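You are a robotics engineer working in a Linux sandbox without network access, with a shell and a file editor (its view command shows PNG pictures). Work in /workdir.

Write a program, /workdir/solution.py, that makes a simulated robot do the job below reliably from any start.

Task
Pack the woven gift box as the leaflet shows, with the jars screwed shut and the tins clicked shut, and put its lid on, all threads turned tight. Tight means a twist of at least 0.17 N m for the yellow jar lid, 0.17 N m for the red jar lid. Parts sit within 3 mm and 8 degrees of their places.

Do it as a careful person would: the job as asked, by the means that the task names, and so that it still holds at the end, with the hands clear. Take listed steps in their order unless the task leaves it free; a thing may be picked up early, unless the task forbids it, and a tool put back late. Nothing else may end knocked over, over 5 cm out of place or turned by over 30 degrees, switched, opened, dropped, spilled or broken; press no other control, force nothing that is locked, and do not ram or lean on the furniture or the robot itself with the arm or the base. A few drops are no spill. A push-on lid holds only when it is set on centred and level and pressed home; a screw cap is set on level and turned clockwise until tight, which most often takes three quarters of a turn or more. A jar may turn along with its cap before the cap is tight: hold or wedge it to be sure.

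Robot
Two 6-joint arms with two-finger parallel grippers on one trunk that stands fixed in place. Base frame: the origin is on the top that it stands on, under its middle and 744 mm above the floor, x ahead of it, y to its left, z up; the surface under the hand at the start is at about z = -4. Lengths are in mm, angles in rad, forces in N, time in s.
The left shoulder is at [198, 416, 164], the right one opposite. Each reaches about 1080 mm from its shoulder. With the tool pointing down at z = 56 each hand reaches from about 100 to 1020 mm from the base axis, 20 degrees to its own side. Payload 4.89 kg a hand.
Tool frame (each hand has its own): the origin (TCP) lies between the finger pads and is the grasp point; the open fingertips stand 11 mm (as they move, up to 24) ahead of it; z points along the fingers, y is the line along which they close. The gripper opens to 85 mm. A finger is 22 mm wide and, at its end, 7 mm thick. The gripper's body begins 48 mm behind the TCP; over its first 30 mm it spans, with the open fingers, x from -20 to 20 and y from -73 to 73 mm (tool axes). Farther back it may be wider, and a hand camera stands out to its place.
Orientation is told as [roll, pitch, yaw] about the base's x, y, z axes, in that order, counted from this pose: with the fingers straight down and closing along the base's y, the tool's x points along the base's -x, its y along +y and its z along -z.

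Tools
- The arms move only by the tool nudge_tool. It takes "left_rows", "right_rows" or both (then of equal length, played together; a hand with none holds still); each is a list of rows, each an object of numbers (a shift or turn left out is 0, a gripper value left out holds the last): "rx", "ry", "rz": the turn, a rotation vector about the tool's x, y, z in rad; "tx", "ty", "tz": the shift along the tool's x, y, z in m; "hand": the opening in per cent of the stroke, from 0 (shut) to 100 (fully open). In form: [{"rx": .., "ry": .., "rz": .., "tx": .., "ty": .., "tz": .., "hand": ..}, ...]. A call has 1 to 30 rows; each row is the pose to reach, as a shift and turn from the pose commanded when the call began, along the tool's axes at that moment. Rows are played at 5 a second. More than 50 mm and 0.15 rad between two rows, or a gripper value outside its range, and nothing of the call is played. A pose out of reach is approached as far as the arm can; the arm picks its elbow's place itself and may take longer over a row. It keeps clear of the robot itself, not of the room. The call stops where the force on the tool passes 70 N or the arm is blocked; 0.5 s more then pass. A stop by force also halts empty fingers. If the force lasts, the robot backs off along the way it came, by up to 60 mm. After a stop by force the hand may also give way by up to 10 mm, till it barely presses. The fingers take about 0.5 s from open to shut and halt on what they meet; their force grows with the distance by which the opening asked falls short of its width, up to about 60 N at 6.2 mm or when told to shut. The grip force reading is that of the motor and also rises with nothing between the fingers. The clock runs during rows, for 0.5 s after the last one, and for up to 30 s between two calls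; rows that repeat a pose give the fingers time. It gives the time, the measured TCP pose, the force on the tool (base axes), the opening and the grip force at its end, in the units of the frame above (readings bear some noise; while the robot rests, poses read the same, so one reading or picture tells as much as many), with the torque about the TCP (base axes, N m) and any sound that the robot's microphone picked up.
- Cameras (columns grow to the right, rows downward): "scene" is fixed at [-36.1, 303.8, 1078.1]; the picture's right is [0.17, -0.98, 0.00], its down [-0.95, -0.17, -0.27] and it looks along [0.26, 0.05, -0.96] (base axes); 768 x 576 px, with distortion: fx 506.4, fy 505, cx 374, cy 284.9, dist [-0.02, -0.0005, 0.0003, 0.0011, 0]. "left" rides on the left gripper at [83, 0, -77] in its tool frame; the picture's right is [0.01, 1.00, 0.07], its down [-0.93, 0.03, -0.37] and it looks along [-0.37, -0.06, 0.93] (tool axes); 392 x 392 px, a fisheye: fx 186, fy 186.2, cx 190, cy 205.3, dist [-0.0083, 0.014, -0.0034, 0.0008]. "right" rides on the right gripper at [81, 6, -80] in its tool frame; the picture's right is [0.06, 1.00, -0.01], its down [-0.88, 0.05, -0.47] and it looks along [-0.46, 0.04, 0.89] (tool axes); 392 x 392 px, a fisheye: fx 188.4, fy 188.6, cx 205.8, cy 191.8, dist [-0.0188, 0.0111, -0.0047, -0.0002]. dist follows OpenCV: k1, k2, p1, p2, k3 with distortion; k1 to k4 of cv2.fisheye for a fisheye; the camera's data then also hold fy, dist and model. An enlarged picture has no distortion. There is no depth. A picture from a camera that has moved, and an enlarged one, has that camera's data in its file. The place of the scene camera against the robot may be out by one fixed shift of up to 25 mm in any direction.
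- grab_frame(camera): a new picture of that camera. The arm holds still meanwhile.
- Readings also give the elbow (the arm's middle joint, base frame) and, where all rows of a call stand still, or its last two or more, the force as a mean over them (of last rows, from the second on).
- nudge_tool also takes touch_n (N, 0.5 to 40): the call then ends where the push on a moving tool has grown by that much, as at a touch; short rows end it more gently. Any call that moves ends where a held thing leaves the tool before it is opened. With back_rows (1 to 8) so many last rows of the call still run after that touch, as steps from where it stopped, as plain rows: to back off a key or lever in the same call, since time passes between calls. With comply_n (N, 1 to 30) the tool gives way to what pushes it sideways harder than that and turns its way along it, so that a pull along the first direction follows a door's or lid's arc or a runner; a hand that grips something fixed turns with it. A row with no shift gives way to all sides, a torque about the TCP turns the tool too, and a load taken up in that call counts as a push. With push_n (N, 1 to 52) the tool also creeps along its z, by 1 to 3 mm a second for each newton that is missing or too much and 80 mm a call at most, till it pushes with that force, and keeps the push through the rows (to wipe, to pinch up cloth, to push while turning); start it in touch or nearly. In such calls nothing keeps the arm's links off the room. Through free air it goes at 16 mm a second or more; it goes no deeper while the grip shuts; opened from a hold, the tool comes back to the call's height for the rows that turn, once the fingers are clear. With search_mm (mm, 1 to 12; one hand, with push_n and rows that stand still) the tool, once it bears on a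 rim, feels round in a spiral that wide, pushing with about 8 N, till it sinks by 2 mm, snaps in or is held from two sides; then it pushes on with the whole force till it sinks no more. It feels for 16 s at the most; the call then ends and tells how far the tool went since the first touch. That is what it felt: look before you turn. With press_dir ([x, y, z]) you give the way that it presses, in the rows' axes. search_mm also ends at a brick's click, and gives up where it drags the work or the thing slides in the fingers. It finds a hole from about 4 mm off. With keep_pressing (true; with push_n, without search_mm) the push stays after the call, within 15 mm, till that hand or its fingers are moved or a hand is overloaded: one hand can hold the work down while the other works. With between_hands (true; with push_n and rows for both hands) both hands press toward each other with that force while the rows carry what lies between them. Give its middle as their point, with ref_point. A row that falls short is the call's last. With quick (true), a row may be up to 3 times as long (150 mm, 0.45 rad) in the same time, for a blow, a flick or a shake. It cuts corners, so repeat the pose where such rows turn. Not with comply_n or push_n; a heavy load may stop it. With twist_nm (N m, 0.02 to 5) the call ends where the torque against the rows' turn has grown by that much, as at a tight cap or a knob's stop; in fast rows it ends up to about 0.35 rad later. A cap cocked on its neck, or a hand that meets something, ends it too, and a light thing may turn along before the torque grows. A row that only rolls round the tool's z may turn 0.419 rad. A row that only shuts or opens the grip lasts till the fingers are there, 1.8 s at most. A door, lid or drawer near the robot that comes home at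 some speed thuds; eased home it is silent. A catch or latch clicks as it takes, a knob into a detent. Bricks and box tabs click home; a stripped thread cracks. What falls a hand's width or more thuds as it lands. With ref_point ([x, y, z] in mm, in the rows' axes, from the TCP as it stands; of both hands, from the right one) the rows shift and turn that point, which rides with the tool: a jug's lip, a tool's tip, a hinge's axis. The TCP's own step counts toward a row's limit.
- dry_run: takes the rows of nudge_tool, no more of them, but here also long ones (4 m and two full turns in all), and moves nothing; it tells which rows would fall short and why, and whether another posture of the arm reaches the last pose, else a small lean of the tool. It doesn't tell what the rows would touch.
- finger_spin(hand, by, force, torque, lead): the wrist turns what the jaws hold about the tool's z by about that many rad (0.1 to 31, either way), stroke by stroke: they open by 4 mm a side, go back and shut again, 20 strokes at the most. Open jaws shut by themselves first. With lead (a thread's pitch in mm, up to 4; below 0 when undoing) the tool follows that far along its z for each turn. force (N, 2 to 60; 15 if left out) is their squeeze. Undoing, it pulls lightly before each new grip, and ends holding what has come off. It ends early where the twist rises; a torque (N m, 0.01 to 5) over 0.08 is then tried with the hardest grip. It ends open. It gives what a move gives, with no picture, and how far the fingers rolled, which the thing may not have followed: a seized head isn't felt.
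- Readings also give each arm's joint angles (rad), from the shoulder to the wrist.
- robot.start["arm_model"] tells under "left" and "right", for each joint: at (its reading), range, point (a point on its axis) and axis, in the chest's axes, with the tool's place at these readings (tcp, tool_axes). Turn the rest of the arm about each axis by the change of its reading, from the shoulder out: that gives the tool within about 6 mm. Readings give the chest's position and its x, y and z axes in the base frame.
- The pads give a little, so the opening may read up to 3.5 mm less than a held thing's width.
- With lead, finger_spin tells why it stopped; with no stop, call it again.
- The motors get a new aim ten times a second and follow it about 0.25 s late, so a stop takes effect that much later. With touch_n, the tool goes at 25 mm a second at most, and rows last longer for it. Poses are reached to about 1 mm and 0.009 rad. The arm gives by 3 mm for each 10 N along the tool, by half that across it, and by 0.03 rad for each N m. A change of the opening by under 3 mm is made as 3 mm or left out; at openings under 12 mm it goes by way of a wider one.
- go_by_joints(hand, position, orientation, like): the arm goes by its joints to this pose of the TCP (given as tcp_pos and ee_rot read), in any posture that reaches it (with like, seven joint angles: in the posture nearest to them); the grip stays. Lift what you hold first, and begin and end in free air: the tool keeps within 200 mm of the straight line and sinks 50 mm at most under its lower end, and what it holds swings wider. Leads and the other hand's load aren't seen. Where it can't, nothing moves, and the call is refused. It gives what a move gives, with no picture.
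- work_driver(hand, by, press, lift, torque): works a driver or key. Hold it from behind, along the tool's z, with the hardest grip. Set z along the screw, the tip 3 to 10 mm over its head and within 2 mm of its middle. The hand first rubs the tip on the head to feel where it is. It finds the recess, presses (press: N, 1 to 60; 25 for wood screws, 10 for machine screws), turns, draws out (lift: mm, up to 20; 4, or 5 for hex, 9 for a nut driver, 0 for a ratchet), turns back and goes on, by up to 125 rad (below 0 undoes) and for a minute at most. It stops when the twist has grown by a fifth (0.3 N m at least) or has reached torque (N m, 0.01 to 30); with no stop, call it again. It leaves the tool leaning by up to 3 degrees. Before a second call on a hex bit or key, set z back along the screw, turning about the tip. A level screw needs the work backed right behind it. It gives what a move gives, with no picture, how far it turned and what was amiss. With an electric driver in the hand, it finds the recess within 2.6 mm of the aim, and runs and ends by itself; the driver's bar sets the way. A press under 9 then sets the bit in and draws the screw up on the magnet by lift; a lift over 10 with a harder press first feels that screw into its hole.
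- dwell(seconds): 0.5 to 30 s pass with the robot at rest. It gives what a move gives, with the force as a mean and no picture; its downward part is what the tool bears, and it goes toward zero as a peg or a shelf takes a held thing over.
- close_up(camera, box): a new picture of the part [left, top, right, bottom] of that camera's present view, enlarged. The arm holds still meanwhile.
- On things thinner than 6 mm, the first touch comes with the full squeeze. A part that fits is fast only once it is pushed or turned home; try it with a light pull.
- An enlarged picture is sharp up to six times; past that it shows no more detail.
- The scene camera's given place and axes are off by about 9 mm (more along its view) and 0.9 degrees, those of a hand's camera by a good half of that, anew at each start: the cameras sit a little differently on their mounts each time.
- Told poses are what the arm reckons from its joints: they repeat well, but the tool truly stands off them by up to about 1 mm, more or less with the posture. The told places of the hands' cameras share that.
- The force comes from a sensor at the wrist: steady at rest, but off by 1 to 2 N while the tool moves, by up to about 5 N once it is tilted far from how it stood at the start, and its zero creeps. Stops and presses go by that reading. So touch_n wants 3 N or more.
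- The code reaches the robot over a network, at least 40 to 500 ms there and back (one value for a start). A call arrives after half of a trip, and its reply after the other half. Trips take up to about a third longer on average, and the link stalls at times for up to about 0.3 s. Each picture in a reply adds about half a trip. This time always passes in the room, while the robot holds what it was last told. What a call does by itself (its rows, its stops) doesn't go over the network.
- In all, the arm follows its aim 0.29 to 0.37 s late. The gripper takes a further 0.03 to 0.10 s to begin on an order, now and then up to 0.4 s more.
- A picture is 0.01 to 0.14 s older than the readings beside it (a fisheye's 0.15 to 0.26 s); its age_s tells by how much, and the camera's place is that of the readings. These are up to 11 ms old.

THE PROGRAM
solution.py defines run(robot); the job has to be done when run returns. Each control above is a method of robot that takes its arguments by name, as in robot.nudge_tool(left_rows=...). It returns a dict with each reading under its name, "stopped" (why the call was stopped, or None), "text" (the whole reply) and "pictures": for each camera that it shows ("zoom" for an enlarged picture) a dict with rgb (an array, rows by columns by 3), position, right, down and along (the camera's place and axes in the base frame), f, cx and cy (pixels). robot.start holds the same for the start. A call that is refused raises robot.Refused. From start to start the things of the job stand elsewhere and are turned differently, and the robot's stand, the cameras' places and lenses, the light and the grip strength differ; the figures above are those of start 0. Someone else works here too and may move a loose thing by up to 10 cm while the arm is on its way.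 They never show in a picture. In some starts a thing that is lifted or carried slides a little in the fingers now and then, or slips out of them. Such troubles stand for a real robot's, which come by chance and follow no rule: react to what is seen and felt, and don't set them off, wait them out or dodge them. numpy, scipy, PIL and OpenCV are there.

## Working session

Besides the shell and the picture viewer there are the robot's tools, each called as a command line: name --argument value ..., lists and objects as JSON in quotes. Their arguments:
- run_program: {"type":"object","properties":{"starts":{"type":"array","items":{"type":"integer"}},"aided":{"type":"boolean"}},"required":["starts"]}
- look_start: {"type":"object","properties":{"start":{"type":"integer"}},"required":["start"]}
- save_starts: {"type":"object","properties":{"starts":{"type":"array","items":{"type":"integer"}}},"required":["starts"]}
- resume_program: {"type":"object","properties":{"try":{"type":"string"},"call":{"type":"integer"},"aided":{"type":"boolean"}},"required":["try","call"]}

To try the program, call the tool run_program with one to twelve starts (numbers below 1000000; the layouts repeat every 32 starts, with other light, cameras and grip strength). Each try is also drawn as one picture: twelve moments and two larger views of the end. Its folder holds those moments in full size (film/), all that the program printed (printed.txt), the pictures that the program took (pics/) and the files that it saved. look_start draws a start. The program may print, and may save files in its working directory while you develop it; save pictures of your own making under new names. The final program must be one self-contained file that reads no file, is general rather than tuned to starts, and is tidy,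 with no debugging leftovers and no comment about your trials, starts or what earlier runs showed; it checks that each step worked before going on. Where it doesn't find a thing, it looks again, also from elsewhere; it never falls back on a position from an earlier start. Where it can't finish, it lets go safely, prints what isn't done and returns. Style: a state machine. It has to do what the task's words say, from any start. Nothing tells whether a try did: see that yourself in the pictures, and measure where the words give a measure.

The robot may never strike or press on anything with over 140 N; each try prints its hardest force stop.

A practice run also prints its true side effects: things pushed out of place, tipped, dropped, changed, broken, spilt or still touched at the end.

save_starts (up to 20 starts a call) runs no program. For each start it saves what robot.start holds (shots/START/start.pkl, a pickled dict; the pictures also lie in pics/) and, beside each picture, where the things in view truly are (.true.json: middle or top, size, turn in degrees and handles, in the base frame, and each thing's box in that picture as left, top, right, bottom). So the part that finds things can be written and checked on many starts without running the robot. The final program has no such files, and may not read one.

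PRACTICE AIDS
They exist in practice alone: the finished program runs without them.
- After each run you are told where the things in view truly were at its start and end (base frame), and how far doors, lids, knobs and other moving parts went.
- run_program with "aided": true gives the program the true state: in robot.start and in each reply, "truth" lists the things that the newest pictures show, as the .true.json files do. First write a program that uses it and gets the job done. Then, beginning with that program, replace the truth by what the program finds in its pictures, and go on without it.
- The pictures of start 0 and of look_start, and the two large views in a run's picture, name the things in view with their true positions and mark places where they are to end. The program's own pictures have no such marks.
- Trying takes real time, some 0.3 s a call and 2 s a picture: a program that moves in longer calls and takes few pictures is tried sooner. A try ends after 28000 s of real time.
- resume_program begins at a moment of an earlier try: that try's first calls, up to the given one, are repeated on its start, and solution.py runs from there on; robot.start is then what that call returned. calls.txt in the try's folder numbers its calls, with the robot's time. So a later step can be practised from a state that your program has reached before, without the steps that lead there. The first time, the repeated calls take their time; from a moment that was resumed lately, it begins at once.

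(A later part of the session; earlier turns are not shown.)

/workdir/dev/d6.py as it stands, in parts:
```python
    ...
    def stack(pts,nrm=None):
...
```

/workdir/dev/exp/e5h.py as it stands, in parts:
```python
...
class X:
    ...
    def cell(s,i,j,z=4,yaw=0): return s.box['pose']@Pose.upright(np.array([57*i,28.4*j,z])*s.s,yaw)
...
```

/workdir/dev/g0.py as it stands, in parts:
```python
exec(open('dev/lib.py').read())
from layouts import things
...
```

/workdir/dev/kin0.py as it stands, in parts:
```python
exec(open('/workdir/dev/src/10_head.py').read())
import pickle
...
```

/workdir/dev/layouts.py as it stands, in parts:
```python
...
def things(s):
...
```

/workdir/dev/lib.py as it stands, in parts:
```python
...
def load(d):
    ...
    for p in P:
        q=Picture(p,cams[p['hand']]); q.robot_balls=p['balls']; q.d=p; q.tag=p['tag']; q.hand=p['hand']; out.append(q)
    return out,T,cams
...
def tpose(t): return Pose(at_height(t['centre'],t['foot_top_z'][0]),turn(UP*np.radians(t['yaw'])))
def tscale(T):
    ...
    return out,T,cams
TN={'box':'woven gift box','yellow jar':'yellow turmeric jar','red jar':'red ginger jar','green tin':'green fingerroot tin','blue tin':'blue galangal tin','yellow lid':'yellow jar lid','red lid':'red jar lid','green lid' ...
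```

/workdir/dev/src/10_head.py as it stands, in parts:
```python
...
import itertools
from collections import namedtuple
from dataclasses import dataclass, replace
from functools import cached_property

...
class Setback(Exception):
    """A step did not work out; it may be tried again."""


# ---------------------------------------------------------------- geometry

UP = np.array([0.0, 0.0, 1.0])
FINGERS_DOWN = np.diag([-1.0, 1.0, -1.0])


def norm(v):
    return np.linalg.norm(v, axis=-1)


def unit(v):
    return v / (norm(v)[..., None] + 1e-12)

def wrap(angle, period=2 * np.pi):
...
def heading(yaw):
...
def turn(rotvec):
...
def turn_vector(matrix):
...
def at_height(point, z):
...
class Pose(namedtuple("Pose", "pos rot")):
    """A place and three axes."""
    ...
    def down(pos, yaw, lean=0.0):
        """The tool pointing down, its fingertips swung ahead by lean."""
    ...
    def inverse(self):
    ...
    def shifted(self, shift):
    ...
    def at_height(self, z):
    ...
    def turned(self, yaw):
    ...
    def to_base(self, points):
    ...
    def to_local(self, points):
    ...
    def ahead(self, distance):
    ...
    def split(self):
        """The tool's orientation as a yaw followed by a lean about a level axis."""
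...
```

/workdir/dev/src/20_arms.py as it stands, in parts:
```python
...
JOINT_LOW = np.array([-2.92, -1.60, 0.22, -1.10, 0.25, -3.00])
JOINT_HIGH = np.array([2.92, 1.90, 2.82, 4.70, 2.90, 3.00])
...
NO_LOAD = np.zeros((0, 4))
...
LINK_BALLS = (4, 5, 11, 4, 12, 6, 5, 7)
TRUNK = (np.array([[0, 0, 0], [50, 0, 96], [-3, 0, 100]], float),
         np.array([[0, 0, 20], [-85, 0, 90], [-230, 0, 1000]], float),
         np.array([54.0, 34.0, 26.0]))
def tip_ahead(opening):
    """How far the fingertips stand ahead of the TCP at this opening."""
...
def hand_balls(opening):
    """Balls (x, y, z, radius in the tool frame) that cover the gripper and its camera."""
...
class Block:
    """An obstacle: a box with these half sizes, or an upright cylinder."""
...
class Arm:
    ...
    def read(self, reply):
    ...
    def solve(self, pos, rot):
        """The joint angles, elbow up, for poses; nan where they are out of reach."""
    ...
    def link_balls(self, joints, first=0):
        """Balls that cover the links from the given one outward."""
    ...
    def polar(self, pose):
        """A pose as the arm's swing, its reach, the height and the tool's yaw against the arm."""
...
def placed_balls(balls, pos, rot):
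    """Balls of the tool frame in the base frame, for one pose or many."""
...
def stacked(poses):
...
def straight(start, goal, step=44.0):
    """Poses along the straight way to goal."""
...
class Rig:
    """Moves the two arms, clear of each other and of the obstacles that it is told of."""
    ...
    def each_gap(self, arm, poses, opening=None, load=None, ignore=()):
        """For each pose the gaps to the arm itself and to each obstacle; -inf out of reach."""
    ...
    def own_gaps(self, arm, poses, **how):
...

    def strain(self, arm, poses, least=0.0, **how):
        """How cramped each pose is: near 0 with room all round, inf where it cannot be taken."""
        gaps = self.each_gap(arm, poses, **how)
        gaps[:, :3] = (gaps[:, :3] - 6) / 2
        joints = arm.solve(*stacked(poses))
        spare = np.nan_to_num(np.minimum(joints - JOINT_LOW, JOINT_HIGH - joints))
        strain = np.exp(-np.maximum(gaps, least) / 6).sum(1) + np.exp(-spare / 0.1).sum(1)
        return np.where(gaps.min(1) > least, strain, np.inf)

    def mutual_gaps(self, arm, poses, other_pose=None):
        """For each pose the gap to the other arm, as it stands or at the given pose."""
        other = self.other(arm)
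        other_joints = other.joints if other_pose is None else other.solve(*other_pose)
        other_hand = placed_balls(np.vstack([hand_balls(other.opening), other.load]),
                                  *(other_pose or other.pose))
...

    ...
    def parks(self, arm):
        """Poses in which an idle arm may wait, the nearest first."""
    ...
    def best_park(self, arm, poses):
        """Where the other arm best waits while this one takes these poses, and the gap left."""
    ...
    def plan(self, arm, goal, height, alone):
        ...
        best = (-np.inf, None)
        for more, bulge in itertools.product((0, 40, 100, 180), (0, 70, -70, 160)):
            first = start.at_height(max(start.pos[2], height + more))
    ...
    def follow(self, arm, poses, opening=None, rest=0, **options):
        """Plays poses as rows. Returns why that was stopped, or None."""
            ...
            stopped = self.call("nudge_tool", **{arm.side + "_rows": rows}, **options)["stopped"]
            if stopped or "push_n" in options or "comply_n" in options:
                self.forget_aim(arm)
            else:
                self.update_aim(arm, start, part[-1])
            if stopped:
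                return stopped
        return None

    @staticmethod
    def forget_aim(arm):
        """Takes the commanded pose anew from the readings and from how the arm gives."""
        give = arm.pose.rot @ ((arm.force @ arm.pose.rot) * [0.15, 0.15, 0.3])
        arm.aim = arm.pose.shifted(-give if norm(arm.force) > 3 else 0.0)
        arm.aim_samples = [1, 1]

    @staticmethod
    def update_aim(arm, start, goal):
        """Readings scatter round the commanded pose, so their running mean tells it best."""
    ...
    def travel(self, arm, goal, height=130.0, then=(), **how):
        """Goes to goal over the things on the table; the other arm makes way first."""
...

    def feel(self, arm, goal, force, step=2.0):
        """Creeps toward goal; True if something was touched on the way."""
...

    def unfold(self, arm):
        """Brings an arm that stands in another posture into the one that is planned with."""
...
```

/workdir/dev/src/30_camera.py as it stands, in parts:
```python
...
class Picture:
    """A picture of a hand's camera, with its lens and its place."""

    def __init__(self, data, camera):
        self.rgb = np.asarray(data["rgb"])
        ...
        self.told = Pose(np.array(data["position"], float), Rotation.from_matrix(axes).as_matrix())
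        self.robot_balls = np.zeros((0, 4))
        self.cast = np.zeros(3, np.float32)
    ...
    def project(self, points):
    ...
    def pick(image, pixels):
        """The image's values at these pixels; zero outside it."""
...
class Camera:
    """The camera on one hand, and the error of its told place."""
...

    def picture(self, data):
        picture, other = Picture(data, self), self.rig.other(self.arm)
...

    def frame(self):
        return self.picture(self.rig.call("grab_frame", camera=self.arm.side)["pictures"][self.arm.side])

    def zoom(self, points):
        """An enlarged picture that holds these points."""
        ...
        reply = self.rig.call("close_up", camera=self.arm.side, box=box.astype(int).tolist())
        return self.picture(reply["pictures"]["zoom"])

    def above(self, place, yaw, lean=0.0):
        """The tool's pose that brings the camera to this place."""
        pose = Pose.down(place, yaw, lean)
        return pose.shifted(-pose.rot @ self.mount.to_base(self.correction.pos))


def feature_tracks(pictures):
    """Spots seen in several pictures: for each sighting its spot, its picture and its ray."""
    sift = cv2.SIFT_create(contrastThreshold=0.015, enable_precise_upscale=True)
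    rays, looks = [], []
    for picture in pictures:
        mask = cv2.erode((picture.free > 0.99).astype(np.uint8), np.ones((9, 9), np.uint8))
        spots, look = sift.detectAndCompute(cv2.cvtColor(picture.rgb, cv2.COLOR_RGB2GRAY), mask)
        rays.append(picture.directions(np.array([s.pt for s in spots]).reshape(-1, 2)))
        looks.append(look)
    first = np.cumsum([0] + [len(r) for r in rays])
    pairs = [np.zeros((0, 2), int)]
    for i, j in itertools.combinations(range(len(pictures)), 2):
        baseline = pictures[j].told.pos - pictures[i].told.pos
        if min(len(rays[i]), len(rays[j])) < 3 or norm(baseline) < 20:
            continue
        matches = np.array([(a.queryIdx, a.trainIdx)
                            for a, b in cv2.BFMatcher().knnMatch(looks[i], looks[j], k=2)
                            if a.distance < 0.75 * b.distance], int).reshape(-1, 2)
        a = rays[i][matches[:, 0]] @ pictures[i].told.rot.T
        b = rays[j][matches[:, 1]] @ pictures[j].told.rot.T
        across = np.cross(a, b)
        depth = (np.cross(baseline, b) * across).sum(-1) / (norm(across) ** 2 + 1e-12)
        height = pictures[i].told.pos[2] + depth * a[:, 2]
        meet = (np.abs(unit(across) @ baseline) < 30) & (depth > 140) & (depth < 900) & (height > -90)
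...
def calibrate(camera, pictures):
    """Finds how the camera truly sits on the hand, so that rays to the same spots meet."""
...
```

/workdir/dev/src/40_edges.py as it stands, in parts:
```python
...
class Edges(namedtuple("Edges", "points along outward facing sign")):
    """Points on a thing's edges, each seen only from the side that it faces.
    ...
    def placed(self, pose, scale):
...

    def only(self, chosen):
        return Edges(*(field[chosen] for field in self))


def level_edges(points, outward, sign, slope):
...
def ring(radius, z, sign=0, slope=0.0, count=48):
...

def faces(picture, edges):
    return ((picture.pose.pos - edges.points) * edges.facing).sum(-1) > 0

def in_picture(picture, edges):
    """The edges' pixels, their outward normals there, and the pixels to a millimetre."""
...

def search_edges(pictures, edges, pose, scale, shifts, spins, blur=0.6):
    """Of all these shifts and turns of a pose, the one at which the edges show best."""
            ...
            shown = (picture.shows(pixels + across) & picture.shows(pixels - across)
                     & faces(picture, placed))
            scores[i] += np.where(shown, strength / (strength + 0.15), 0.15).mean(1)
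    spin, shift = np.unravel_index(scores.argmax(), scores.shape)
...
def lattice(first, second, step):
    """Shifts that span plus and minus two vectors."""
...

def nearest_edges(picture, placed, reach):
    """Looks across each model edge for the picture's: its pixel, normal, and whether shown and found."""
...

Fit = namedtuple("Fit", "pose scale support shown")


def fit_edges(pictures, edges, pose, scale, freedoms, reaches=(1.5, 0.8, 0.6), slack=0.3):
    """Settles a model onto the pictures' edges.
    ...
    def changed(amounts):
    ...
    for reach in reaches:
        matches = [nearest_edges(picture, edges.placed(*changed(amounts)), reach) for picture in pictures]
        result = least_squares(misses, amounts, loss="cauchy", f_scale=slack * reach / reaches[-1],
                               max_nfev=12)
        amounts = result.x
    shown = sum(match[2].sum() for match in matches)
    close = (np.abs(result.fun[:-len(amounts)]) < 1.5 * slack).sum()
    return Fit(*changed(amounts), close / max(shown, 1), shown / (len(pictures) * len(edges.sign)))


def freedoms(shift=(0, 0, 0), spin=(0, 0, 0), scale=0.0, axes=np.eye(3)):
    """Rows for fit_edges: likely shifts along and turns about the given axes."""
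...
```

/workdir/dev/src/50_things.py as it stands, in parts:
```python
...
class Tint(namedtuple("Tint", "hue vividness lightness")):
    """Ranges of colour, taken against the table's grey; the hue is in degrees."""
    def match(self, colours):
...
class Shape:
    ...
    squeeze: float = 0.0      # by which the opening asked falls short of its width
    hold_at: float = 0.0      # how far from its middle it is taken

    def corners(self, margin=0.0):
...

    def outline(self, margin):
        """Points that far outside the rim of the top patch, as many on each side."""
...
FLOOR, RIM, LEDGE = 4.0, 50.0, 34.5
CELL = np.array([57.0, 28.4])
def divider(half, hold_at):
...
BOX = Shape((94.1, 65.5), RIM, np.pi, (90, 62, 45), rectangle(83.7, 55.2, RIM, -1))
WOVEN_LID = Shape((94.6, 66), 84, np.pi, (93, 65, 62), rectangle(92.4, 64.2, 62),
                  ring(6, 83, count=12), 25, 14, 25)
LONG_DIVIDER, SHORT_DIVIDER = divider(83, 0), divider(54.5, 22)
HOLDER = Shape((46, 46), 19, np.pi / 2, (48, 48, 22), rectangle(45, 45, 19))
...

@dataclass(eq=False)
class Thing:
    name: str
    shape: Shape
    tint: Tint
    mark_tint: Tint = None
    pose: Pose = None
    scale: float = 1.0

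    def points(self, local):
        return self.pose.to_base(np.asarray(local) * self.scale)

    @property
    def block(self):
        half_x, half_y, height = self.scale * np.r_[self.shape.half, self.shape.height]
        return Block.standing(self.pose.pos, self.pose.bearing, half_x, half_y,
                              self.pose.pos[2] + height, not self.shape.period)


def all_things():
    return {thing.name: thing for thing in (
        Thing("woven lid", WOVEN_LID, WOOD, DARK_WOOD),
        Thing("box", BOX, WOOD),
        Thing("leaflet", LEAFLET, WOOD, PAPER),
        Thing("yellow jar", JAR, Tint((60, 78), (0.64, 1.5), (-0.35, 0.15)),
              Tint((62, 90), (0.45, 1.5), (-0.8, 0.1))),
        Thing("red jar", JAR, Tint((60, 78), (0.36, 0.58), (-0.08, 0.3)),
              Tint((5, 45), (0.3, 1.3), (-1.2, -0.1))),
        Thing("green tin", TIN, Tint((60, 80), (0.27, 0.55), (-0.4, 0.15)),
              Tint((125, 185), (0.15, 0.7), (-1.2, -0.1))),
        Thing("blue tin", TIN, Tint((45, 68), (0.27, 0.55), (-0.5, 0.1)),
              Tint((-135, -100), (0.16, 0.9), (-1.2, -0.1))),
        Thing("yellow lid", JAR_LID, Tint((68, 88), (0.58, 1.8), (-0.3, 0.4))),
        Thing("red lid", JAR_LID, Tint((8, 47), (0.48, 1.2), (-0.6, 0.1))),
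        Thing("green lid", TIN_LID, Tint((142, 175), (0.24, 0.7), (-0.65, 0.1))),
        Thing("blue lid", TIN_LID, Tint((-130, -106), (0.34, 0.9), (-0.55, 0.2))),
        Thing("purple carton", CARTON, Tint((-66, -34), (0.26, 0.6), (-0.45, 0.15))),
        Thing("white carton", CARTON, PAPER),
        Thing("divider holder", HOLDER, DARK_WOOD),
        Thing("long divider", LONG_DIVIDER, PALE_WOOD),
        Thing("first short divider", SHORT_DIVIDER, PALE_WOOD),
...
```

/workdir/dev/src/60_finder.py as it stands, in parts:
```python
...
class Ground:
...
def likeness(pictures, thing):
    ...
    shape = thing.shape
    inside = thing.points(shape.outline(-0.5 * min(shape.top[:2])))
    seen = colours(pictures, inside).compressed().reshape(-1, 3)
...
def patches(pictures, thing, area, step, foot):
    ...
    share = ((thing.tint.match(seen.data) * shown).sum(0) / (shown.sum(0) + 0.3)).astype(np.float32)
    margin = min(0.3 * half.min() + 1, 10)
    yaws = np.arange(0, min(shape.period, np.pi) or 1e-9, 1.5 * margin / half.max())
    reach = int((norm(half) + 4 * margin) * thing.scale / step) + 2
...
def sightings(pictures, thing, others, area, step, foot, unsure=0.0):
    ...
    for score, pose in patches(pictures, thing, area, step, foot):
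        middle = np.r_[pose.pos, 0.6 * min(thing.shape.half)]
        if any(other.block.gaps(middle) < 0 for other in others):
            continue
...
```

```bash
cd /workdir
python3 - <<'E'
p='dev/src/20_arms.py'; s=open(p).read()
a=s.index('    def strain(self'); b=s.index('    def mutual_gaps')
s=s[:a]+'''    def strain(self, arm, poses, least=0.0, **how):
        """How cramped each pose is: near 0 with room all round, inf where it cannot be taken."""
        gaps = self.each_gap(arm, poses, **how)
        gaps[:, :3] = (gaps[:, :3] - 6) / 2
        free = (gaps[:, :3].min(1) > 0) & (gaps[:, 3:].min(1) > least)
        joints = arm.solve(*stacked(poses))
        spare = np.nan_to_num(np.minimum(joints - JOINT_LOW, JOINT_HIGH - joints))
        strain = np.exp(-np.maximum(gaps, -20) / 6).sum(1) + np.exp(-spare / 0.1).sum(1)
        return np.where(free, strain, np.inf)

    def can_make_way(self, arm, poses):
        return self.best_park(arm, poses)[1] > 8

'''+s[b:]
s=s.replace("itertools.product((0, 40, 100, 180), (0, 70, -70, 160))","itertools.product((0, 30, 60, 110, 190), (0, 70, -70, 160))")
s=s.replace('''            if stopped or "push_n" in options or "comply_n" in options:
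                self.forget_aim(arm)
            else:
                self.update_aim(arm, start, part[-1])
            if stopped:
                return stopped
''','''            if stopped:
                self.forget_aim(arm)
                if "left the tool" in stopped:
                    raise Slipped("it slipped out of the fingers")
                return stopped
            if "push_n" in options:
                crept = part[-1].to_local(arm.pose.pos - 0.4 * arm.force)[2]
                arm.aim = part[-1].ahead(crept)
            else:
                self.update_aim(arm, start, part[-1])
                if norm(arm.pose.pos - part[-1].pos) > 8:
                    return "the rows fell short"
''')
a=s.index('    def feel(self'); b=s.index('    def unfold')
s=s[:a]+'''    def feel(self, arm, goal, force, step=3.0):
        """Creeps toward goal; True if something was touched on the way."""
        return self.follow(arm, straight(arm.aim, goal, step), touch_n=force) is not None

    def bear(self, arm, line, forces):
        """Pushes with each force in turn. That bends the arm, so the tool is steered back onto line."""
        for force in forces:
            miss = arm.pose.inverse() @ line
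            goal = arm.aim @ Pose(miss.pos * [1, 1, 0], turn(turn_vector(miss.rot) * [1, 1, 0]))
            stopped = self.follow(arm, [goal], rest=5, push_n=force)
            if stopped or line.to_local(arm.pose.pos)[2] > 20:
                raise Setback(f"the push did not take ({stopped})")

    def grip(self, arm, opening):
        self.follow(arm, [arm.aim], opening=opening, rest=2)

'''+s[b:]
open(p,'w').write(s)

p='dev/src/10_head.py'; s=open(p).read()
s=s.replace("from collections import namedtuple","from collections import Counter, namedtuple").replace("from functools","from enum import Enum, auto\nfrom functools").replace("dataclass, replace","dataclass, field, replace")
s=s.replace('''it may be tried again."""

''','''it may be tried again."""


class Slipped(Setback):
    """The held thing has left the fingers."""


class Missing(Setback):
    """A thing is not where it was last seen."""

    def __init__(self, thing):
        super().__init__(f"the {thing.name} is not where it was last seen")
        self.thing = thing

''')
open(p,'w').write(s)

p='dev/src/30_camera.py'; s=open(p).read()
a=s.index('    def picture(self, data)'); b=s.index('    def frame(self)')
s=s[:a]+'''    def picture(self, data, of_load=False):
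        arm, other = self.arm, self.rig.other(self.arm)
        trunk = np.linspace(np.c_[TRUNK[0], TRUNK[2]], np.c_[TRUNK[1], TRUNK[2]], 30).reshape(-1, 4)
        return Picture(data, self, np.vstack([
            placed_balls(hand_balls(arm.opening), *arm.pose),
            placed_balls(NO_LOAD if of_load else arm.load, *arm.pose),
            placed_balls(hand_balls(other.opening), *other.pose),
            arm.link_balls(arm.joints)[:sum(LINK_BALLS[:3])], other.link_balls(other.joints), trunk]))

'''+s[b:]
s=s.replace("def __init__(self, data, camera):","def __init__(self, data, camera, robot_balls):").replace("self.robot_balls = np.zeros((0, 4))","self.robot_balls = robot_balls")
s=s.replace("def zoom(self, points):","def zoom(self, points, of_load=False):").replace('reply["pictures"]["zoom"])','reply["pictures"]["zoom"], of_load)')
s=s.replace('''        return pose.shifted(-pose.rot @ self.mount.to_base(self.correction.pos))
''','''        return pose.shifted(-pose.rot @ self.mount.to_base(self.correction.pos))

    def viewpoint(self, subject, place, yaw):
        """The easiest pose from which the camera sees subject, near this place and tool yaw."""
        shifts = [np.zeros(3)] + [r * heading(a) for r in (35, 70, 120) for a in np.arange(8) * np.pi / 4]
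        options = sorted(((0.012 * norm(shift) + 0.005 * rise + 0.3 * abs(spin) + abs(lean),
                           tuple(place + shift + rise * UP), yaw + spin, lean)
                          for shift in shifts for rise in (0, 50, 110)
                          for spin in np.arange(-7, 9) * np.pi / 8 for lean in (0, 0.35, -0.35)))
        best = (np.inf, None)
        for first in range(0, len(options), 150):
            part = options[first:first + 150]
            if part[0][0] >= best[0]:
                break
            poses = [self.above(*option[1:]) for option in part]
            sight = unit(np.array([pose.to_local(subject) for pose in poses]) - self.mount.pos)
            seen = (sight[:, 0] > -0.45) & (sight[:, 0] < 0.35) & (np.abs(sight[:, 1]) < 0.55)
            costs = np.where(seen, [option[0] for option in part], np.inf)
            costs += self.rig.strain(self.arm, poses, least=8)
            for i in np.argsort(costs):
                if costs[i] < best[0] and self.rig.can_make_way(self.arm, [poses[i]]):
                    best = (costs[i], poses[i])
        if best[1] is None:
            raise Setback(f"the {self.arm.side} camera cannot look at {np.round(subject)}")
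        return best[1]
''')
open(p,'w').write(s)

p='dev/src/40_edges.py'; s=open(p).read()
a=s.index('def faces('); b=s.index('def in_picture')
s=s[:a]+'''def in_sight(picture, edges, screens):
    """Which edge points face the camera and lie behind none of these blocks."""
    sight = picture.pose.pos - edges.points
    steps = edges.points + np.arange(3.0, 100, 5)[:, None, None] * unit(sight)
    balls = np.concatenate([steps, np.ones_like(steps[..., :1])], -1)
    return np.all([(sight * edges.facing).sum(-1) > 0]
                  + [block.gaps(balls).min(0) > 0 for block in screens], 0)


'''+s[b:]
s=s.replace("shifts, spins, blur=0.6):","shifts, spins, blur=0.6, screens=()):").replace("& faces(picture, placed))","& in_sight(picture, placed, screens))")
s=s.replace("def nearest_edges(picture, placed, reach):","def nearest_edges(picture, placed, reach, screens):").replace("& faces(picture, placed)\n","& in_sight(picture, placed, screens)\n")
s=s.replace("slack=0.3):","slack=0.3, screens=()):")
s=s.replace('''        matches = [nearest_edges(picture, edges.placed(*changed(amounts)), reach) for picture in pictures]
''','''        placed = edges.placed(*changed(amounts))
        matches = [nearest_edges(picture, placed, reach, screens) for picture in pictures]
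''')
s=s.replace('''    shown = sum(match[2].sum() for match in matches)
    close = (np.abs(result.fun[:-len(amounts)]) < 1.5 * slack).sum()
    return Fit(*changed(amounts), close / max(shown, 1), shown / (len(pictures) * len(edges.sign)))
''','''    close = np.split(np.abs(result.fun) < 1.5 * slack, np.cumsum([match[3].sum() for match in matches]))
    close, shown = np.array([(part.sum(), match[2].sum()) for part, match in zip(close, matches)]).T
    return Fit(*changed(amounts), close.sum() / (shown.sum() + 1), ((close + 2) / (shown + 3)).min())
''').replace('"pose scale support shown"','"pose scale support weakest"')
s=s.replace('''
    def only(self, chosen):
        return Edges(*(field[chosen] for field in self))
''','')
open(p,'w').write(s)

p='dev/src/50_things.py'; s=open(p).read()
s=s.replace('''    hold_at: float = 0.0      # how far from its middle it is taken
''','''    hold_at: tuple = (0,)     # how far from its middle it may be taken, the best first
''')
s=s.replace("divider(83, 0), divider(54.5, 22)","divider(83, (0, 14, -14)), divider(54.5, (24, 35, 16))\nDIVIDERS = (LONG_DIVIDER, SHORT_DIVIDER)")
s=s.replace('''    def outline(self, margin):''','''    def balls(self):
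        """Balls that cover it while it is carried."""
        radius = np.clip(0.45 * min(self.half), 5, 16)
        extents = np.maximum(np.r_[self.half, self.top[2] / 2] - 0.8 * radius, 0)
        axes = [np.linspace(-e, e, 1 + int(np.ceil(1.3 * e / radius))) for e in extents]
        return np.array(list(itertools.product(*axes, [radius]))) + [0, 0, self.top[2] / 2, 0]

    def turns(self):
        """The turns that leave it as it is."""
        return np.arange(0, 2 * np.pi - 0.01, self.period or np.pi / 12)

    @property
    def margin(self):
        return min(0.3 * min(self.top[:2]) + 1, 10)

    def outline(self, margin):''')
a=s.index('@dataclass(eq=False)\nclass Thing'); b=s.index('def all_things')
s=s[:a]+'''@dataclass(eq=False)
class Thing:
    name: str
    shape: Shape
    tint: Tint
    mark_tint: Tint = None
    pose: Pose = None
    scale: float = 1.0
    host: "Thing" = None      # what it goes into or onto
    seat: Pose = None         # its place there, at scale 1
    packed: bool = False
    refuted: list = field(default_factory=list)      # places where a close look did not find it

    def points(self, local):
        return self.pose.to_base(np.asarray(local) * self.scale)

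    @property
    def summit(self):
        return self.points(self.shape.height * UP)

    @property
    def width(self):
        return self.shape.width * self.scale

    @property
    def place(self):
        """The pose in which it is to end."""
        return self.host.pose @ Pose(self.seat.pos * self.scale, self.seat.rot)

    def misplacement(self):
        """How far it is from its place: sideways, upward and in yaw."""
        miss = self.pose.pos - self.place.pos
        yaw = self.shape.period and wrap(self.pose.bearing - self.place.bearing, self.shape.period)
        return norm(miss[:2]), miss[2], abs(yaw)

    @property
    def near_place(self):
        return bool(self.host and self.pose and self.host.pose) and self.misplacement()[0] < 12

    def block(self, half_x, half_y, height):
        return Block.standing(self.pose.pos, self.pose.bearing, self.scale * half_x, self.scale * half_y,
                              self.pose.pos[2] + self.scale * height, not self.shape.period)

    @property
    def blocks(self):
        if self.shape is BOX:
            return [self.block(*BOX.half, LEDGE), self.block(88, 59.5, RIM)]
        if self.shape is WOVEN_LID:
            return [self.block(*WOVEN_LID.half, 62), self.block(13, 13, WOVEN_LID.height)]
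        if self.shape is LEAFLET:
            stand = Pose(self.points(SHEET.to_base([0, 149, -100])), self.pose.rot @ SHEET.rot)
            return [Block(stand, self.scale * np.array([212, 152, 102]))]
        return [self.block(*self.shape.half, self.shape.height)]


'''+s[b:]
open(p,'w').write(s)

p='dev/src/60_finder.py'; s=open(p).read()
s=s.replace("inside = thing.points(shape.outline(-0.5 * min(shape.top[:2])))","inside = thing.points(shape.outline(-shape.margin))")
s=s.replace("    margin = min(0.3 * half.min() + 1, 10)\n","    margin = shape.margin\n")
s=s.replace("other.block.gaps(middle) < 0 for other in others","other.blocks[0].gaps(middle) < 0 for other in others")
s=s.replace('''        if any(other.blocks[0].gaps(middle) < 0 for other in others):
            continue
''','''        if any(other.blocks[0].gaps(middle) < 0 for other in others):
            continue
''').replace("middle = np.r_[pose.pos, 0.6","middle = np.r_[pose.pos + 12 * UP, 0.6")
open(p,'w').write(s)
p='dev/lib.py'; s=open(p).read()
s=s.replace("cams[p['hand']]); q.robot_balls=p['balls'];","cams[p['hand']],p['balls']);")
open(p,'w').write(s)
E
cat > dev/src/70_bench.py <<'E'
# ---------------------------------------------------------------- keeping track of the table

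CRUISE = 260.0
SURVEY = {       # x, y, z, yaw and lean of the tool; together the pictures cover the work area
    "right": [(450, -250, 280, 0.0, 0), (370, -300, 280, -1.6, 0.2), (230, -130, 260, 3.1, 0),
              (420, -80, 260, 1.6, 0.2), (380, 260, 260, 1.5, 0), (170, 190, 260, 2.4, 0.15),
              (110, 170, 260, 1.7, 0.1), (330, 40, 260, 3.1, -0.25)],
    "left": [(20, 790, 280, -2.4, 0.1), (180, 800, 280, 3.0, 0.2), (400, 760, 280, 1.5, 0),
             (430, 520, 300, 0.3, 0), (410, 560, 260, 3.0, 0.2), (400, 330, 260, 2.0, 0),
             (440, 300, 260, 0.2, -0.1), (420, 60, 260, -1.2, 0.2), (200, 130, 260, -2.8, 0),
             (330, 60, 260, 0, 0.2)]}
SWEEP = [(-2.5, 0, 0), (-1.9, 0.3, 20), (-1.25, 0, 40), (-0.6, -0.3, 30), (0, 0, 0),
         (0.6, 0.3, 0), (1.25, 0, 40), (1.9, -0.3, 30), (2.5, 0, 0)]       # yaw, lean and rise
UNSEEN_ROOM = [Block.standing([0, 0], 0, 3000, 3000, 90), Block.standing([1600, 0], 0, 1000, 3000, 900)]
LEAST_SCORE, LEAST_SUPPORT = 0.11, 0.42


class Bench:
    """What is known of the things on the table, and the ways of looking at them."""

    def __init__(self, rig):
        self.rig = rig
        self.cameras = {arm: Camera(rig, arm) for arm in rig.arms}
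        self.things = all_things()
        self.box, self.leaflet = self.things["box"], self.things["leaflet"]
        self.holder = self.things["divider holder"]
        self.dividers = [thing for thing in self.things.values() if thing.shape in DIVIDERS]
        self.table = -4.0
        self.ground = None
        self.held = None
        self.overview = {}
        self.calibrated = []
        rig.obstacles = self.obstacles

    def standing(self, ignore=()):
        return [thing for thing in self.things.values()
                if thing.pose and thing is not self.held and thing not in ignore]

    def contents(self):
        return [thing for thing in self.standing() if thing.near_place]

    def obstacles(self, ignore):
        if not self.leaflet.pose:
            return UNSEEN_ROOM
        sheet = self.leaflet.pose
        wall = Block.standing(self.leaflet.points([0, 170, 0]) + 500 * sheet.rot[:, 1], sheet.bearing,
                              3000, 500, 900)
        return ([Block.standing([0, 0], 0, 3000, 3000, self.table), wall]
                + [block for thing in self.standing(ignore) for block in thing.blocks])

    def note(self, thing, pose):
        """Takes down a new pose; what is in the box moves with it."""
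        if thing is self.box and thing.pose:
            for content in self.contents():
                content.pose = pose @ thing.pose.inverse() @ content.pose
        thing.pose = pose

    def go(self, arm, goal, **how):
        """Travels low with a load or over a short way, else high over whatever else stands about."""
        far = self.held is None and norm((goal.pos - arm.aim.pos)[:2]) > 300
        self.rig.travel(arm, goal, CRUISE if far else min(goal.pos[2], arm.aim.pos[2]), **how)

    def view(self, arm, subject, place, yaw, **how):
        self.go(arm, self.cameras[arm].viewpoint(subject, place, yaw), rest=3, **how)

    def photo(self, arm, thing, margin=14.0):
        return self.cameras[arm].zoom(thing.points(thing.shape.corners(margin)), thing is self.held)

    # -- finding

    def survey(self, rise=0.0):
        """Pictures of the whole work area, from both hands."""
        for arm in reversed(self.rig.arms):
            camera, pictures = self.cameras[arm], []
            for x, y, z, yaw, lean in SURVEY[arm.side]:
                try:
                    self.rig.travel(arm, Pose.down([x, y, z + rise], yaw + rise / 60, lean), CRUISE, rest=3)
                except Slipped:
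                    raise
                except Setback:
                    continue
                pictures.append(camera.frame())
            self.overview[arm] = pictures
            if arm not in self.calibrated:
                calibrate(camera, pictures)
        pictures = sum(self.overview.values(), [])
        self.ground = Ground(pictures, self.table)
        return pictures

    def look_round(self, arm, centre, height, radius, count, field=None):
        """Pictures from all round a spot, enlarged to this half width if one is given."""
        pictures, camera, yaw = [], self.cameras[arm], arm.pose.yaw
        for angle in yaw + np.arange(count) * 2 * np.pi / count:
            self.view(arm, centre, at_height(centre, height) + radius * heading(angle), yaw)
            if field:
                picture = camera.zoom(at_height(centre, self.table + 40) + ring(field, 0).points)
            else:
                picture = camera.frame()
            pictures.append(self.ground.balance(picture))
        return pictures

    def candidates(self, pictures, thing, area):
        """Where these pictures may show the thing, with scores; the best first."""
        if thing in self.dividers:
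            others = self.standing([thing, self.holder])
            found = sum((sightings(pictures, thing, others, area, 1.0, self.table + foot)
                         for foot in (0, 4.5)), [])
        else:
            inside = self.contents() if thing is self.box else [self.box] + self.dividers
            others = self.standing([thing] + (inside if thing is self.box or thing.shape.half[0] < 30 else []))
            unsure = 0.05 if thing is self.leaflet or not self.calibrated else 0.0
            found = sightings(pictures, thing, others, area, 4.0, self.table, unsure)
        found = [(score * 0.5 ** sum(norm((guess.pose.pos - spot)[:2]) < 10 for spot in thing.refuted), guess)
                 for score, guess in found]
        return sorted((item for item in found if item[0] > LEAST_SCORE), key=lambda item: -item[0])

    def find(self, pictures, thing, area=WORK_AREA):
        found = self.candidates(pictures, thing, area)
        if thing is self.holder:
            found.sort(key=lambda item: norm(item[1].pose.pos - self.box.pose.pos) / 1500 - item[0])
        if found:
            self.note(thing, found[0][1].pose)
            thing.scale = found[0][1].scale
        return bool(found)

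    def find_dividers(self, arm, centre):
        """Looks closely round a spot for the dividers that are not yet in the box."""
        pictures = self.look_round(arm, centre, self.table + 290, 45, 3, field=170)
        area = centre[:2] + np.array([[-190], [190]])
        loose = [thing for thing in self.dividers if not thing.packed and thing is not self.held]
        for thing in loose:
            thing.pose = None
        for thing in loose:
            self.find(pictures, thing, area)

    def search(self, arm, thing, attempt):
        """Looks for a thing round where it was last seen; on later attempts all over the table."""
        last = (thing.pose or self.holder.pose).pos
        if attempt > 1:
            pictures = self.survey(20.0 * (attempt % 3))
            if thing not in self.dividers:
                return self.find(pictures, thing)
            self.find(pictures, self.holder)
            last = self.holder.pose.pos
        if thing in self.dividers:
            self.find_dividers(arm, last + 50 * min(attempt, 2) * heading(2.4 * attempt))
            return bool(thing.pose)
        pictures = self.look_round(arm, last, self.table + 280 + 50 * attempt, 80 + 30 * attempt, 5)
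        return self.find(pictures, thing, last[:2] + (240 + 100 * attempt) * np.array([[-1], [1]]))

    # -- measuring

    def sweep(self, arm):
        """Calibrates a camera by turning it over the box; the first time also sizes the box."""
        def poses(spot):
            facing = arm.mirror * arm.polar(Pose.down(spot, 0))[0]
            wanted = [Pose.down(spot + rise * UP, facing + yaw, lean) for yaw, lean, rise in SWEEP]
            return [pose for pose, gap in zip(wanted, self.rig.own_gaps(arm, wanted)) if gap > 20]

        camera, box, frames, zooms = self.cameras[arm], self.box, [], []
        shifts = sorted(lattice(np.array([100, 0, 0]), np.array([0, 100, 0]), 50), key=norm)
        for pose in max((poses(box.pose.pos + shift + 155 * UP) for shift in shifts), key=len):
            self.go(arm, pose, rest=3)
            frames.append(camera.frame())
            zooms.append(self.photo(arm, box, 25))
        calibrate(camera, self.overview[arm] + frames + zooms)
        fit = fit_edges(zooms, BOX.edges, box.pose, box.scale,
                        freedoms((2, 2, 2), (0, 0, 0.02), 0 if self.calibrated else 0.02),
                        (2.5, 1.5, 0.8, 0.6), screens=self.screens(box))
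        if fit.weakest < LEAST_SUPPORT:
            raise Missing(box)
        self.note(box, fit.pose)
        if not self.calibrated:
            self.table = fit.pose.pos[2]
            for thing in self.things.values():
                if thing is not self.leaflet:
                    thing.scale, thing.pose = fit.scale, thing.pose and thing.pose.at_height(self.table)
        self.calibrated.append(arm)

    def screens(self, thing):
        """The blocks that may hide parts of a thing."""
        through = [thing, self.leaflet] + ([self.box] + self.dividers if thing in self.dividers else [])
        return [block for other in self.standing(through) if norm(other.pose.pos - thing.pose.pos) < 220
                for block in other.blocks]

    def measure(self, pictures, thing, doubt=10.0):
        """Takes a thing's pose from close pictures; it has to be within doubt of the last one."""
        shape, screens = thing.shape, self.screens(thing)
        spins = np.arange(-4, 5) / shape.half[0] if shape.period else [0.0]
        shifts = lattice(doubt * thing.pose.rot[:, 0], doubt * thing.pose.rot[:, 1], 0.6)
        pose = search_edges(pictures, shape.edges, thing.pose, thing.scale, shifts,
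                            [spin * UP for spin in spins], 0.5, screens)
        fit = fit_edges(pictures, shape.edges, pose, thing.scale,
                        freedoms((2, 2, 0.3 * (len(pictures) > 1)), (0, 0, 0.03 * bool(shape.period))),
                        (1.0, 0.7, 0.6), screens=screens)
        if min(fit.support, fit.weakest + 0.1) < LEAST_SUPPORT:
            raise Missing(thing)
        self.note(thing, fit.pose)
        thing.refuted.clear()

    def inspect(self, arm, things, yaw, height, setback=0.0):
        """Measures things from two sides, with the camera this high and set back from them."""
        subject = np.mean([thing.summit for thing in things], 0)
        pictures = {thing: [] for thing in things}
        for side in (-1, 1):
            place = at_height(subject, height) - setback * heading(yaw)
            self.view(arm, subject, place + 38 * side * heading(yaw + np.pi / 2), yaw)
            for thing in things:
                pictures[thing].append(self.photo(arm, thing))
        for thing in things:
            self.measure(pictures[thing], thing)

    # -- the leaflet

    def read_leaflet(self, arm):
        """The colour that the leaflet's picture of the filled box shows in each cell."""
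        leaflet, camera = self.leaflet, self.cameras[arm]
        spots = np.array(list(DRAWN_CELLS.values()), float)

        def on_sheet(points):
            return leaflet.points(SHEET.to_base(points))

        self.view(arm, on_sheet(spots.mean(0)), on_sheet([40, 250, 250]), leaflet.pose.bearing + np.pi / 2)
        fit = fit_edges([camera.frame()], LEAFLET.edges, leaflet.pose, leaflet.scale,
                        freedoms((5, 5, 2), (0, 0, 0.02)), (10, 5, 3), 0.8)
        if fit.support < LEAST_SUPPORT:
            raise Missing(leaflet)
        leaflet.pose = fit.pose
        picture = camera.zoom(on_sheet(spots.mean(0) + ring(55, 0).points))

        def shades(points):
            return picture.pick(picture.shades, picture.project(on_sheet(points)))

        paper = np.median(shades(spots.mean(0) + ring(42, 0).points), 0)
        shifts = lattice(np.array([5, 0, 0]), np.array([0, 5, 0]), 1.0)
        dots = shifts[:, None, None] + spots[:, None] + ring(2.5, 0, count=10).points
        suits = np.stack([tint.match(shades(dots) - paper).mean(-1) for tint in INKS.values()], -1)
        suit = max(suits, key=lambda table: table[linear_sum_assignment(-table)].sum())
        cells, inks = linear_sum_assignment(-suit)
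        if np.sort(suit[cells, inks])[1] < 0.4:
            raise Setback("the leaflet could not be read")
        return {list(INKS)[ink]: list(DRAWN_CELLS)[cell] for cell, ink in zip(cells, inks)}


E
python3 - <<'E'
p='/workdir/dev/src/50_things.py'; s=open(p).read()
s=s.replace('''

@dataclass(eq=False)
class Thing''','''DRAWN_CELLS = {       # where the picture of the filled box shows the top of what is in each cell
    (-1, -1): (29, 136, 0), (0, -1): (46, 139.5, 0), (1, -1): (63.5, 124.5, 0),
    (-1, 1): (37, 148, 0), (0, 1): (54.5, 152, 0), (1, 1): (72, 137, 0)}
INKS = {"yellow": Tint((60, 95), (0.25, 1.0), (-0.6, 0.0)),
        "red": Tint((5, 45), (0.18, 1.0), (-0.8, -0.1)),
        "green": Tint((125, 185), (0.12, 1.0), (-0.8, -0.1)),
        "blue": Tint((-145, -95), (0.15, 1.0), (-0.8, -0.1)),
        "purple": Tint((-75, -25), (0.2, 1.0), (-1.4, -0.3)),
        "white": Tint((-180, 180), (0.0, 0.12), (-0.4, 0.1))}


@dataclass(eq=False)
class Thing''')
open(p,'w').write(s)
E
cat > dev/src/80_grasps.py <<'E'
# ---------------------------------------------------------------- choosing how to take and set down

RELEASE_GAP = 4.5
LEANS = (0.0, 0.2, -0.2, 0.4, -0.4, 0.6, -0.6)


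class Grasp(namedtuple("Grasp", "arm yaw lean along depth gap")):
    """A way to take a thing: the tool's yaw against it, and how much wider the fingers open."""

    def tool(self, thing, pose=None):
        """The tool's pose that holds the thing where it is, or in the given pose."""
        middle = thing.shape.height * thing.scale - self.depth / 2
        reach = min(self.depth / 2, (middle - 3 - 11 * abs(np.sin(self.lean))) / np.cos(self.lean))
        local = Pose.down(middle * UP + self.along * heading(self.yaw), self.yaw, self.lean)
        return (pose or thing.pose) @ local.ahead(reach - tip_ahead(thing.width))

    def before(self, thing, pose=None):
        """The pose from which the fingers go down round the thing."""
        return self.tool(thing, pose).ahead(-self.depth - 25)


def grasps(bench, arm, thing, leans=(0.0,)):
    """The ways in which this arm can take the thing, with their costs; the easiest first."""
    rig, shape = bench.rig, thing.shape
    yaws = shape.turns() + (np.pi / 2 if shape is WOVEN_LID else 0)
    ignore = [thing] + ([bench.box] + bench.dividers if thing.near_place and shape in DIVIDERS else [])
    found = []
    for gap, gap_cost in ((18, 0.0), (10, 0.25), (5, 0.7)):
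        options = [Grasp(arm, yaw, lean, along, depth, gap) for yaw in yaws for lean in leans
                   for along in shape.hold_at for depth in (shape.depth, 0.75 * shape.depth, 6.0)]
        how = dict(opening=thing.width + gap, ignore=ignore)
        costs = (rig.strain(arm, [grasp.tool(thing) for grasp in options], least=-1, **how)
                 + 0.5 * rig.strain(arm, [grasp.before(thing) for grasp in options], **how)
                 + 0.5 * rig.strain(arm, [grasp.tool(thing).shifted(100 * UP) for grasp in options], **how))
        outward = np.clip(norm(thing.pose.pos - bench.box.pose.pos) / 300, 0, 1) * unit(
            thing.pose.pos - bench.box.pose.pos)
        for cost, grasp in zip(costs, options):
            cost += (gap_cost + 1.5 * abs(grasp.lean) + 0.1 * shape.hold_at.index(grasp.along)
                     + 3 * (1 - grasp.depth / shape.depth)
                     + 0.05 * outward @ heading(thing.pose.bearing + grasp.yaw))
            if np.isfinite(cost):
                found.append((cost, grasp))
    found.sort(key=lambda item: item[0])
    return ((cost, grasp) for cost, grasp in found[:80]
            if rig.can_make_way(arm, [grasp.tool(thing), grasp.tool(thing).shifted(100 * UP)]))


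def easiest_turn(bench, grasp, thing, place):
    """Of the poses that put the thing at this place, the easiest for the hand, and its cost."""
    rig, arm = bench.rig, grasp.arm
    options = [place.turned(angle) for angle in thing.shape.turns()]
    tools = [grasp.tool(thing, pose) for pose in options]
    ignore = [thing, thing.host] + (bench.dividers if thing.shape in DIVIDERS else [])
    how = dict(opening=thing.width + RELEASE_GAP, load=NO_LOAD, ignore=ignore)
    costs = (rig.strain(arm, tools, least=-5, **how)
             + 0.5 * rig.strain(arm, [tool.shifted(90 * UP) for tool in tools], **how)
             + [0.02 * abs(arm.polar(tool)[3] - arm.polar(arm.pose)[3]) for tool in tools])
    return costs.min(), options[costs.argmin()]


def free_spots(bench, thing):
    """Spots of bare table among the job's things with room for this one; nearest the box first."""
    ground, radius = bench.ground, norm(thing.shape.half) * thing.scale
    room = ndimage.distance_transform_edt(ndimage.median_filter(ground.bare, 3)) * ground.STEP
    spots = ground.points[::3, ::3][room[::3, ::3] > radius + 15] * [1, 1, 0] + bench.table * UP
    balls = np.c_[spots + 10 * UP, np.full(len(spots), radius + 35)]
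    clear = np.all([block.gaps(balls) > 0 for block in bench.obstacles([thing])[1:]], 0)
    return sorted(spots[clear], key=lambda spot: norm(spot - bench.box.pose.pos))[:120]


def direct_grasp(bench, thing):
    """The easiest upright grasp that also sets the thing in its place, and its cost."""
    best = (np.inf, None)
    for arm in bench.rig.arms:
        for cost, grasp in itertools.islice(grasps(bench, arm, thing), 1):
            cost += easiest_turn(bench, grasp, thing, thing.place)[0] + 1.0 * (arm not in bench.calibrated)
            if cost < best[0]:
                best = (cost, grasp)
    return best


def resting_place(bench, grasp, thing):
    """A pose on the table that this grasp can put the thing in, from where it can be packed."""
    for spot in free_spots(bench, thing):
        cost, pose = easiest_turn(bench, grasp, thing, Pose.upright(spot, thing.pose.bearing))
        if cost > 1.5:
            continue
        upright = grasp._replace(arm=bench.calibrated[0], lean=0.0)
        if easiest_turn(bench, upright, thing, pose)[0] < 0.9:
            return pose
    raise Setback(f"there is no free spot for the {thing.name}")


def choose_grasp(bench, thing):
    """How to take the thing, and whether it first has to be brought within easier reach."""
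    grasp = direct_grasp(bench, thing)[1]
    if grasp:
        return grasp, False
    options = [option for arm in bench.rig.arms
               for option in itertools.islice(grasps(bench, arm, thing, LEANS), 1)]
    if not options:
        raise Setback(f"neither hand can take the {thing.name} where it stands")
    return min(options, key=lambda option: option[0])[1], True


E
cat > dev/g1.py <<'E'
exec(open('dev/lib.py').read())
from layouts import things
class Fake:
    class Refused(Exception): pass
    def __init__(s,n): s.start=pickle.load(open(f'shots/{n}/start.pkl','rb'))
    def grab_frame(s,camera): return {'pictures':s.start['pictures']}
def bench_of(n):
    rig=Rig(Fake(n)); b=Bench(rig); T=things(n); N={t['name']:t for t in T}; sc=tscale(T); sh=[t for t in T if t['name']=='short divider']
    N['first short divider'],N['second short divider']=sh
    for a in rig.arms: a.pose=a.aim=rig.parks(a)[0]; a.joints=a.solve(*a.pose)
    for k,t in b.things.items():
        if k in('leaflet','divider holder'): continue
        t.pose=tpose(N[TN.get(k,k)]); t.scale=sc
    b.table=b.box.pose.pos[2]; b.box.pose=b.box.pose.turned(np.pi*(b.box.pose.rot[1,0]>0))
    L=[t for t in T if t['name']=='leaflet' and abs(t['centre'][1]-b.box.pose.pos[1])<350]
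    if L:
        l=L[0]; k=l['size'][0]/420; p=tpose(l); b.leaflet.pose=Pose(p.to_base([101*k,-74*k,0]),p.rot); b.leaflet.scale=k
    else: b.leaflet.pose=Pose.upright([570,b.box.pose.pos[1]-40,b.table],-np.pi/2)
    cells={'yellow':(-1,-1),'red':(1,-1),'green':(-1,1),'blue':(1,1),'purple':(0,-1),'white':(0,1)}
    return rig,b,plan_steps(b.things,cells)
if __name__=='__main__':
  for n in range(32):
    rig,b,steps=bench_of(n); b.calibrated=[rig.arms[0]]; o=[]; t0=time.time()
    for t in steps:
        c,g=direct_grasp(b,t)
        if g is None:
            op=[x for a in rig.arms for x in itertools.islice(grasps(b,a,t,LEANS),1)]
            o.append((t.name,t.pose.pos[:2].astype(int).tolist(),'RELAY',[(g.arm.side,round(float(c),1),g.lean) for c,g in op]))
        else:
            if g.arm not in b.calibrated or c>2.5 and 'carton' not in t.name or g.gap<10 or g.depth<t.shape.depth: o.append((t.name,g.arm.side,round(float(c),1),g.gap,g.depth))
            if g.arm not in b.calibrated: b.calibrated.append(g.arm)
        t.pose=t.place
        if t.host is not b.box: t.pose=None
    print(n,round(time.time()-t0),*o)
E
cat > dev/src/90_packer.py <<'E'
# ---------------------------------------------------------------- the job

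def plan_steps(things, cells):
    """Gives each part its place, and lists the parts in the leaflet's order."""
    steps = []

    def add(name, host, position, yaw=0.0):
        things[name].host, things[name].seat = things[host], Pose.upright(position, yaw)
        steps.append(things[name])

    add("long divider", "box", FLOOR * UP)
    add("first short divider", "box", [-CELL[0] / 2, 0, FLOOR], np.pi / 2)
    add("second short divider", "box", [CELL[0] / 2, 0, FLOOR], np.pi / 2)
    vessels = {"yellow": "yellow jar", "red": "red jar", "green": "green tin", "blue": "blue tin"}
    for colour, name in vessels.items():
        add(name, "box", at_height(CELL * cells[colour], FLOOR))
    for colour, name in vessels.items():
        add(colour + " lid", name, (SHUT_JAR.height - JAR_LID.height) * UP)
    for colour in ("purple", "white"):
        add(colour + " carton", "box", at_height(CELL * cells[colour], FLOOR))
    add("woven lid", "box", LEDGE * UP)
    return steps


E
python3 dev/g1.py
```

```text
0 2 ('red jar', 'right', 1.5, 18, 12)
1 3 ('green tin', 'right', 1.3, 18, 12)
2 3 ('white carton', 'right', 2.2, 18, 12)
3 3 ('green lid', 'right', 1.5, 18, 10)
4 3 ('red lid', 'right', 1.3, 18, 10)
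5 2 ('green tin', 'right', 1.7, 18, 12)
6 3 ('purple carton', 'right', 1.1, 18, 12)
7 3 ('red lid', 'right', 1.5, 18, 10)
8 2 ('green tin', 'right', 1.7, 18, 12)
9 3 ('yellow jar', 'right', 1.0, 18, 12) ('purple carton', [95, 23], 'RELAY', [('left', 1.7, -0.4), ('right', 1.6, -0.4)])
10 4 ('yellow jar', [191, 467], 'RELAY', [('left', 1.2, 0.6), ('right', 0.6, -0.4)])
11 4 ('blue lid', [209, 459], 'RELAY', [('left', 1.5, -0.6), ('right', 0.8, -0.2)])
12 7 ('first short divider', 'left', 2.3, 5, 16) ('red jar', [176, 359], 'RELAY', [('left', 1.4, -0.6), ('right', 0.3, 0.2)]) ('blue tin', [255, 468], 'RELAY', [('left', 0.6, 0.2), ('right', 0.4, -0.2)]) ('yellow lid', [144, 592], 'RELAY', [('left', 1.2, 0.4)])
13 6 ('yellow lid', 'right', 1.3, 18, 10) ('red lid', [89, 300], 'RELAY', [('left', 2.0, 0.6), ('right', 0.7, 0.2)]) ('blue lid', [209, 538], 'RELAY', [('left', 1.2, 0.4), ('right', 1.2, -0.6)])
14 4 ('yellow jar', [276, 439], 'RELAY', [('left', 0.5, -0.2), ('right', 0.3, -0.2)]) ('green tin', [180, 568], 'RELAY', [('left', 0.6, 0.2), ('right', 1.2, -0.6)])
15 2 ('blue tin', 'right', 1.1, 18, 12)
16 2 ('red lid', 'right', 1.6, 18, 10)
17 4 ('yellow jar', 'right', 1.2, 18, 12) ('green lid', [170, 472], 'RELAY', [('left', 1.9, 0.6), ('right', 1.1, 0.4)])
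18 2 ('blue lid', 'right', 1.3, 18, 10)
19 2 ('red lid', 'right', 1.4, 18, 10)
20 3 ('green lid', 'right', 1.4, 18, 10)
21 3 ('yellow lid', 'right', 2.0, 18, 10)
22 2 ('red jar', 'right', 2.2, 18, 12)
23 3 ('purple carton', [198, 424], 'RELAY', [('left', 1.2, 0.6), ('right', 0.5, 0.2)])
24 2 ('blue tin', 'right', 1.1, 18, 12)
25 2 ('red lid', 'right', 1.4, 18, 10)
26 3 ('green lid', 'right', 1.4, 18, 10)
27 3 ('blue tin', 'right', 1.2, 18, 12) ('green lid', [158, 493], 'RELAY', [('left', 1.9, 0.6), ('right', 1.5, -0.6)])
28 3 ('blue lid', 'right', 1.4, 18, 10)
29 3 ('blue lid', 'right', 1.5, 18, 10)
30 3 ('yellow lid', 'right', 1.3, 18, 10)
31 5 ('yellow lid', [101, 303], 'RELAY', [('left', 1.9, 0.6), ('right', 0.7, 0.2)]) ('red lid', 'right', 1.4, 18, 10)
```

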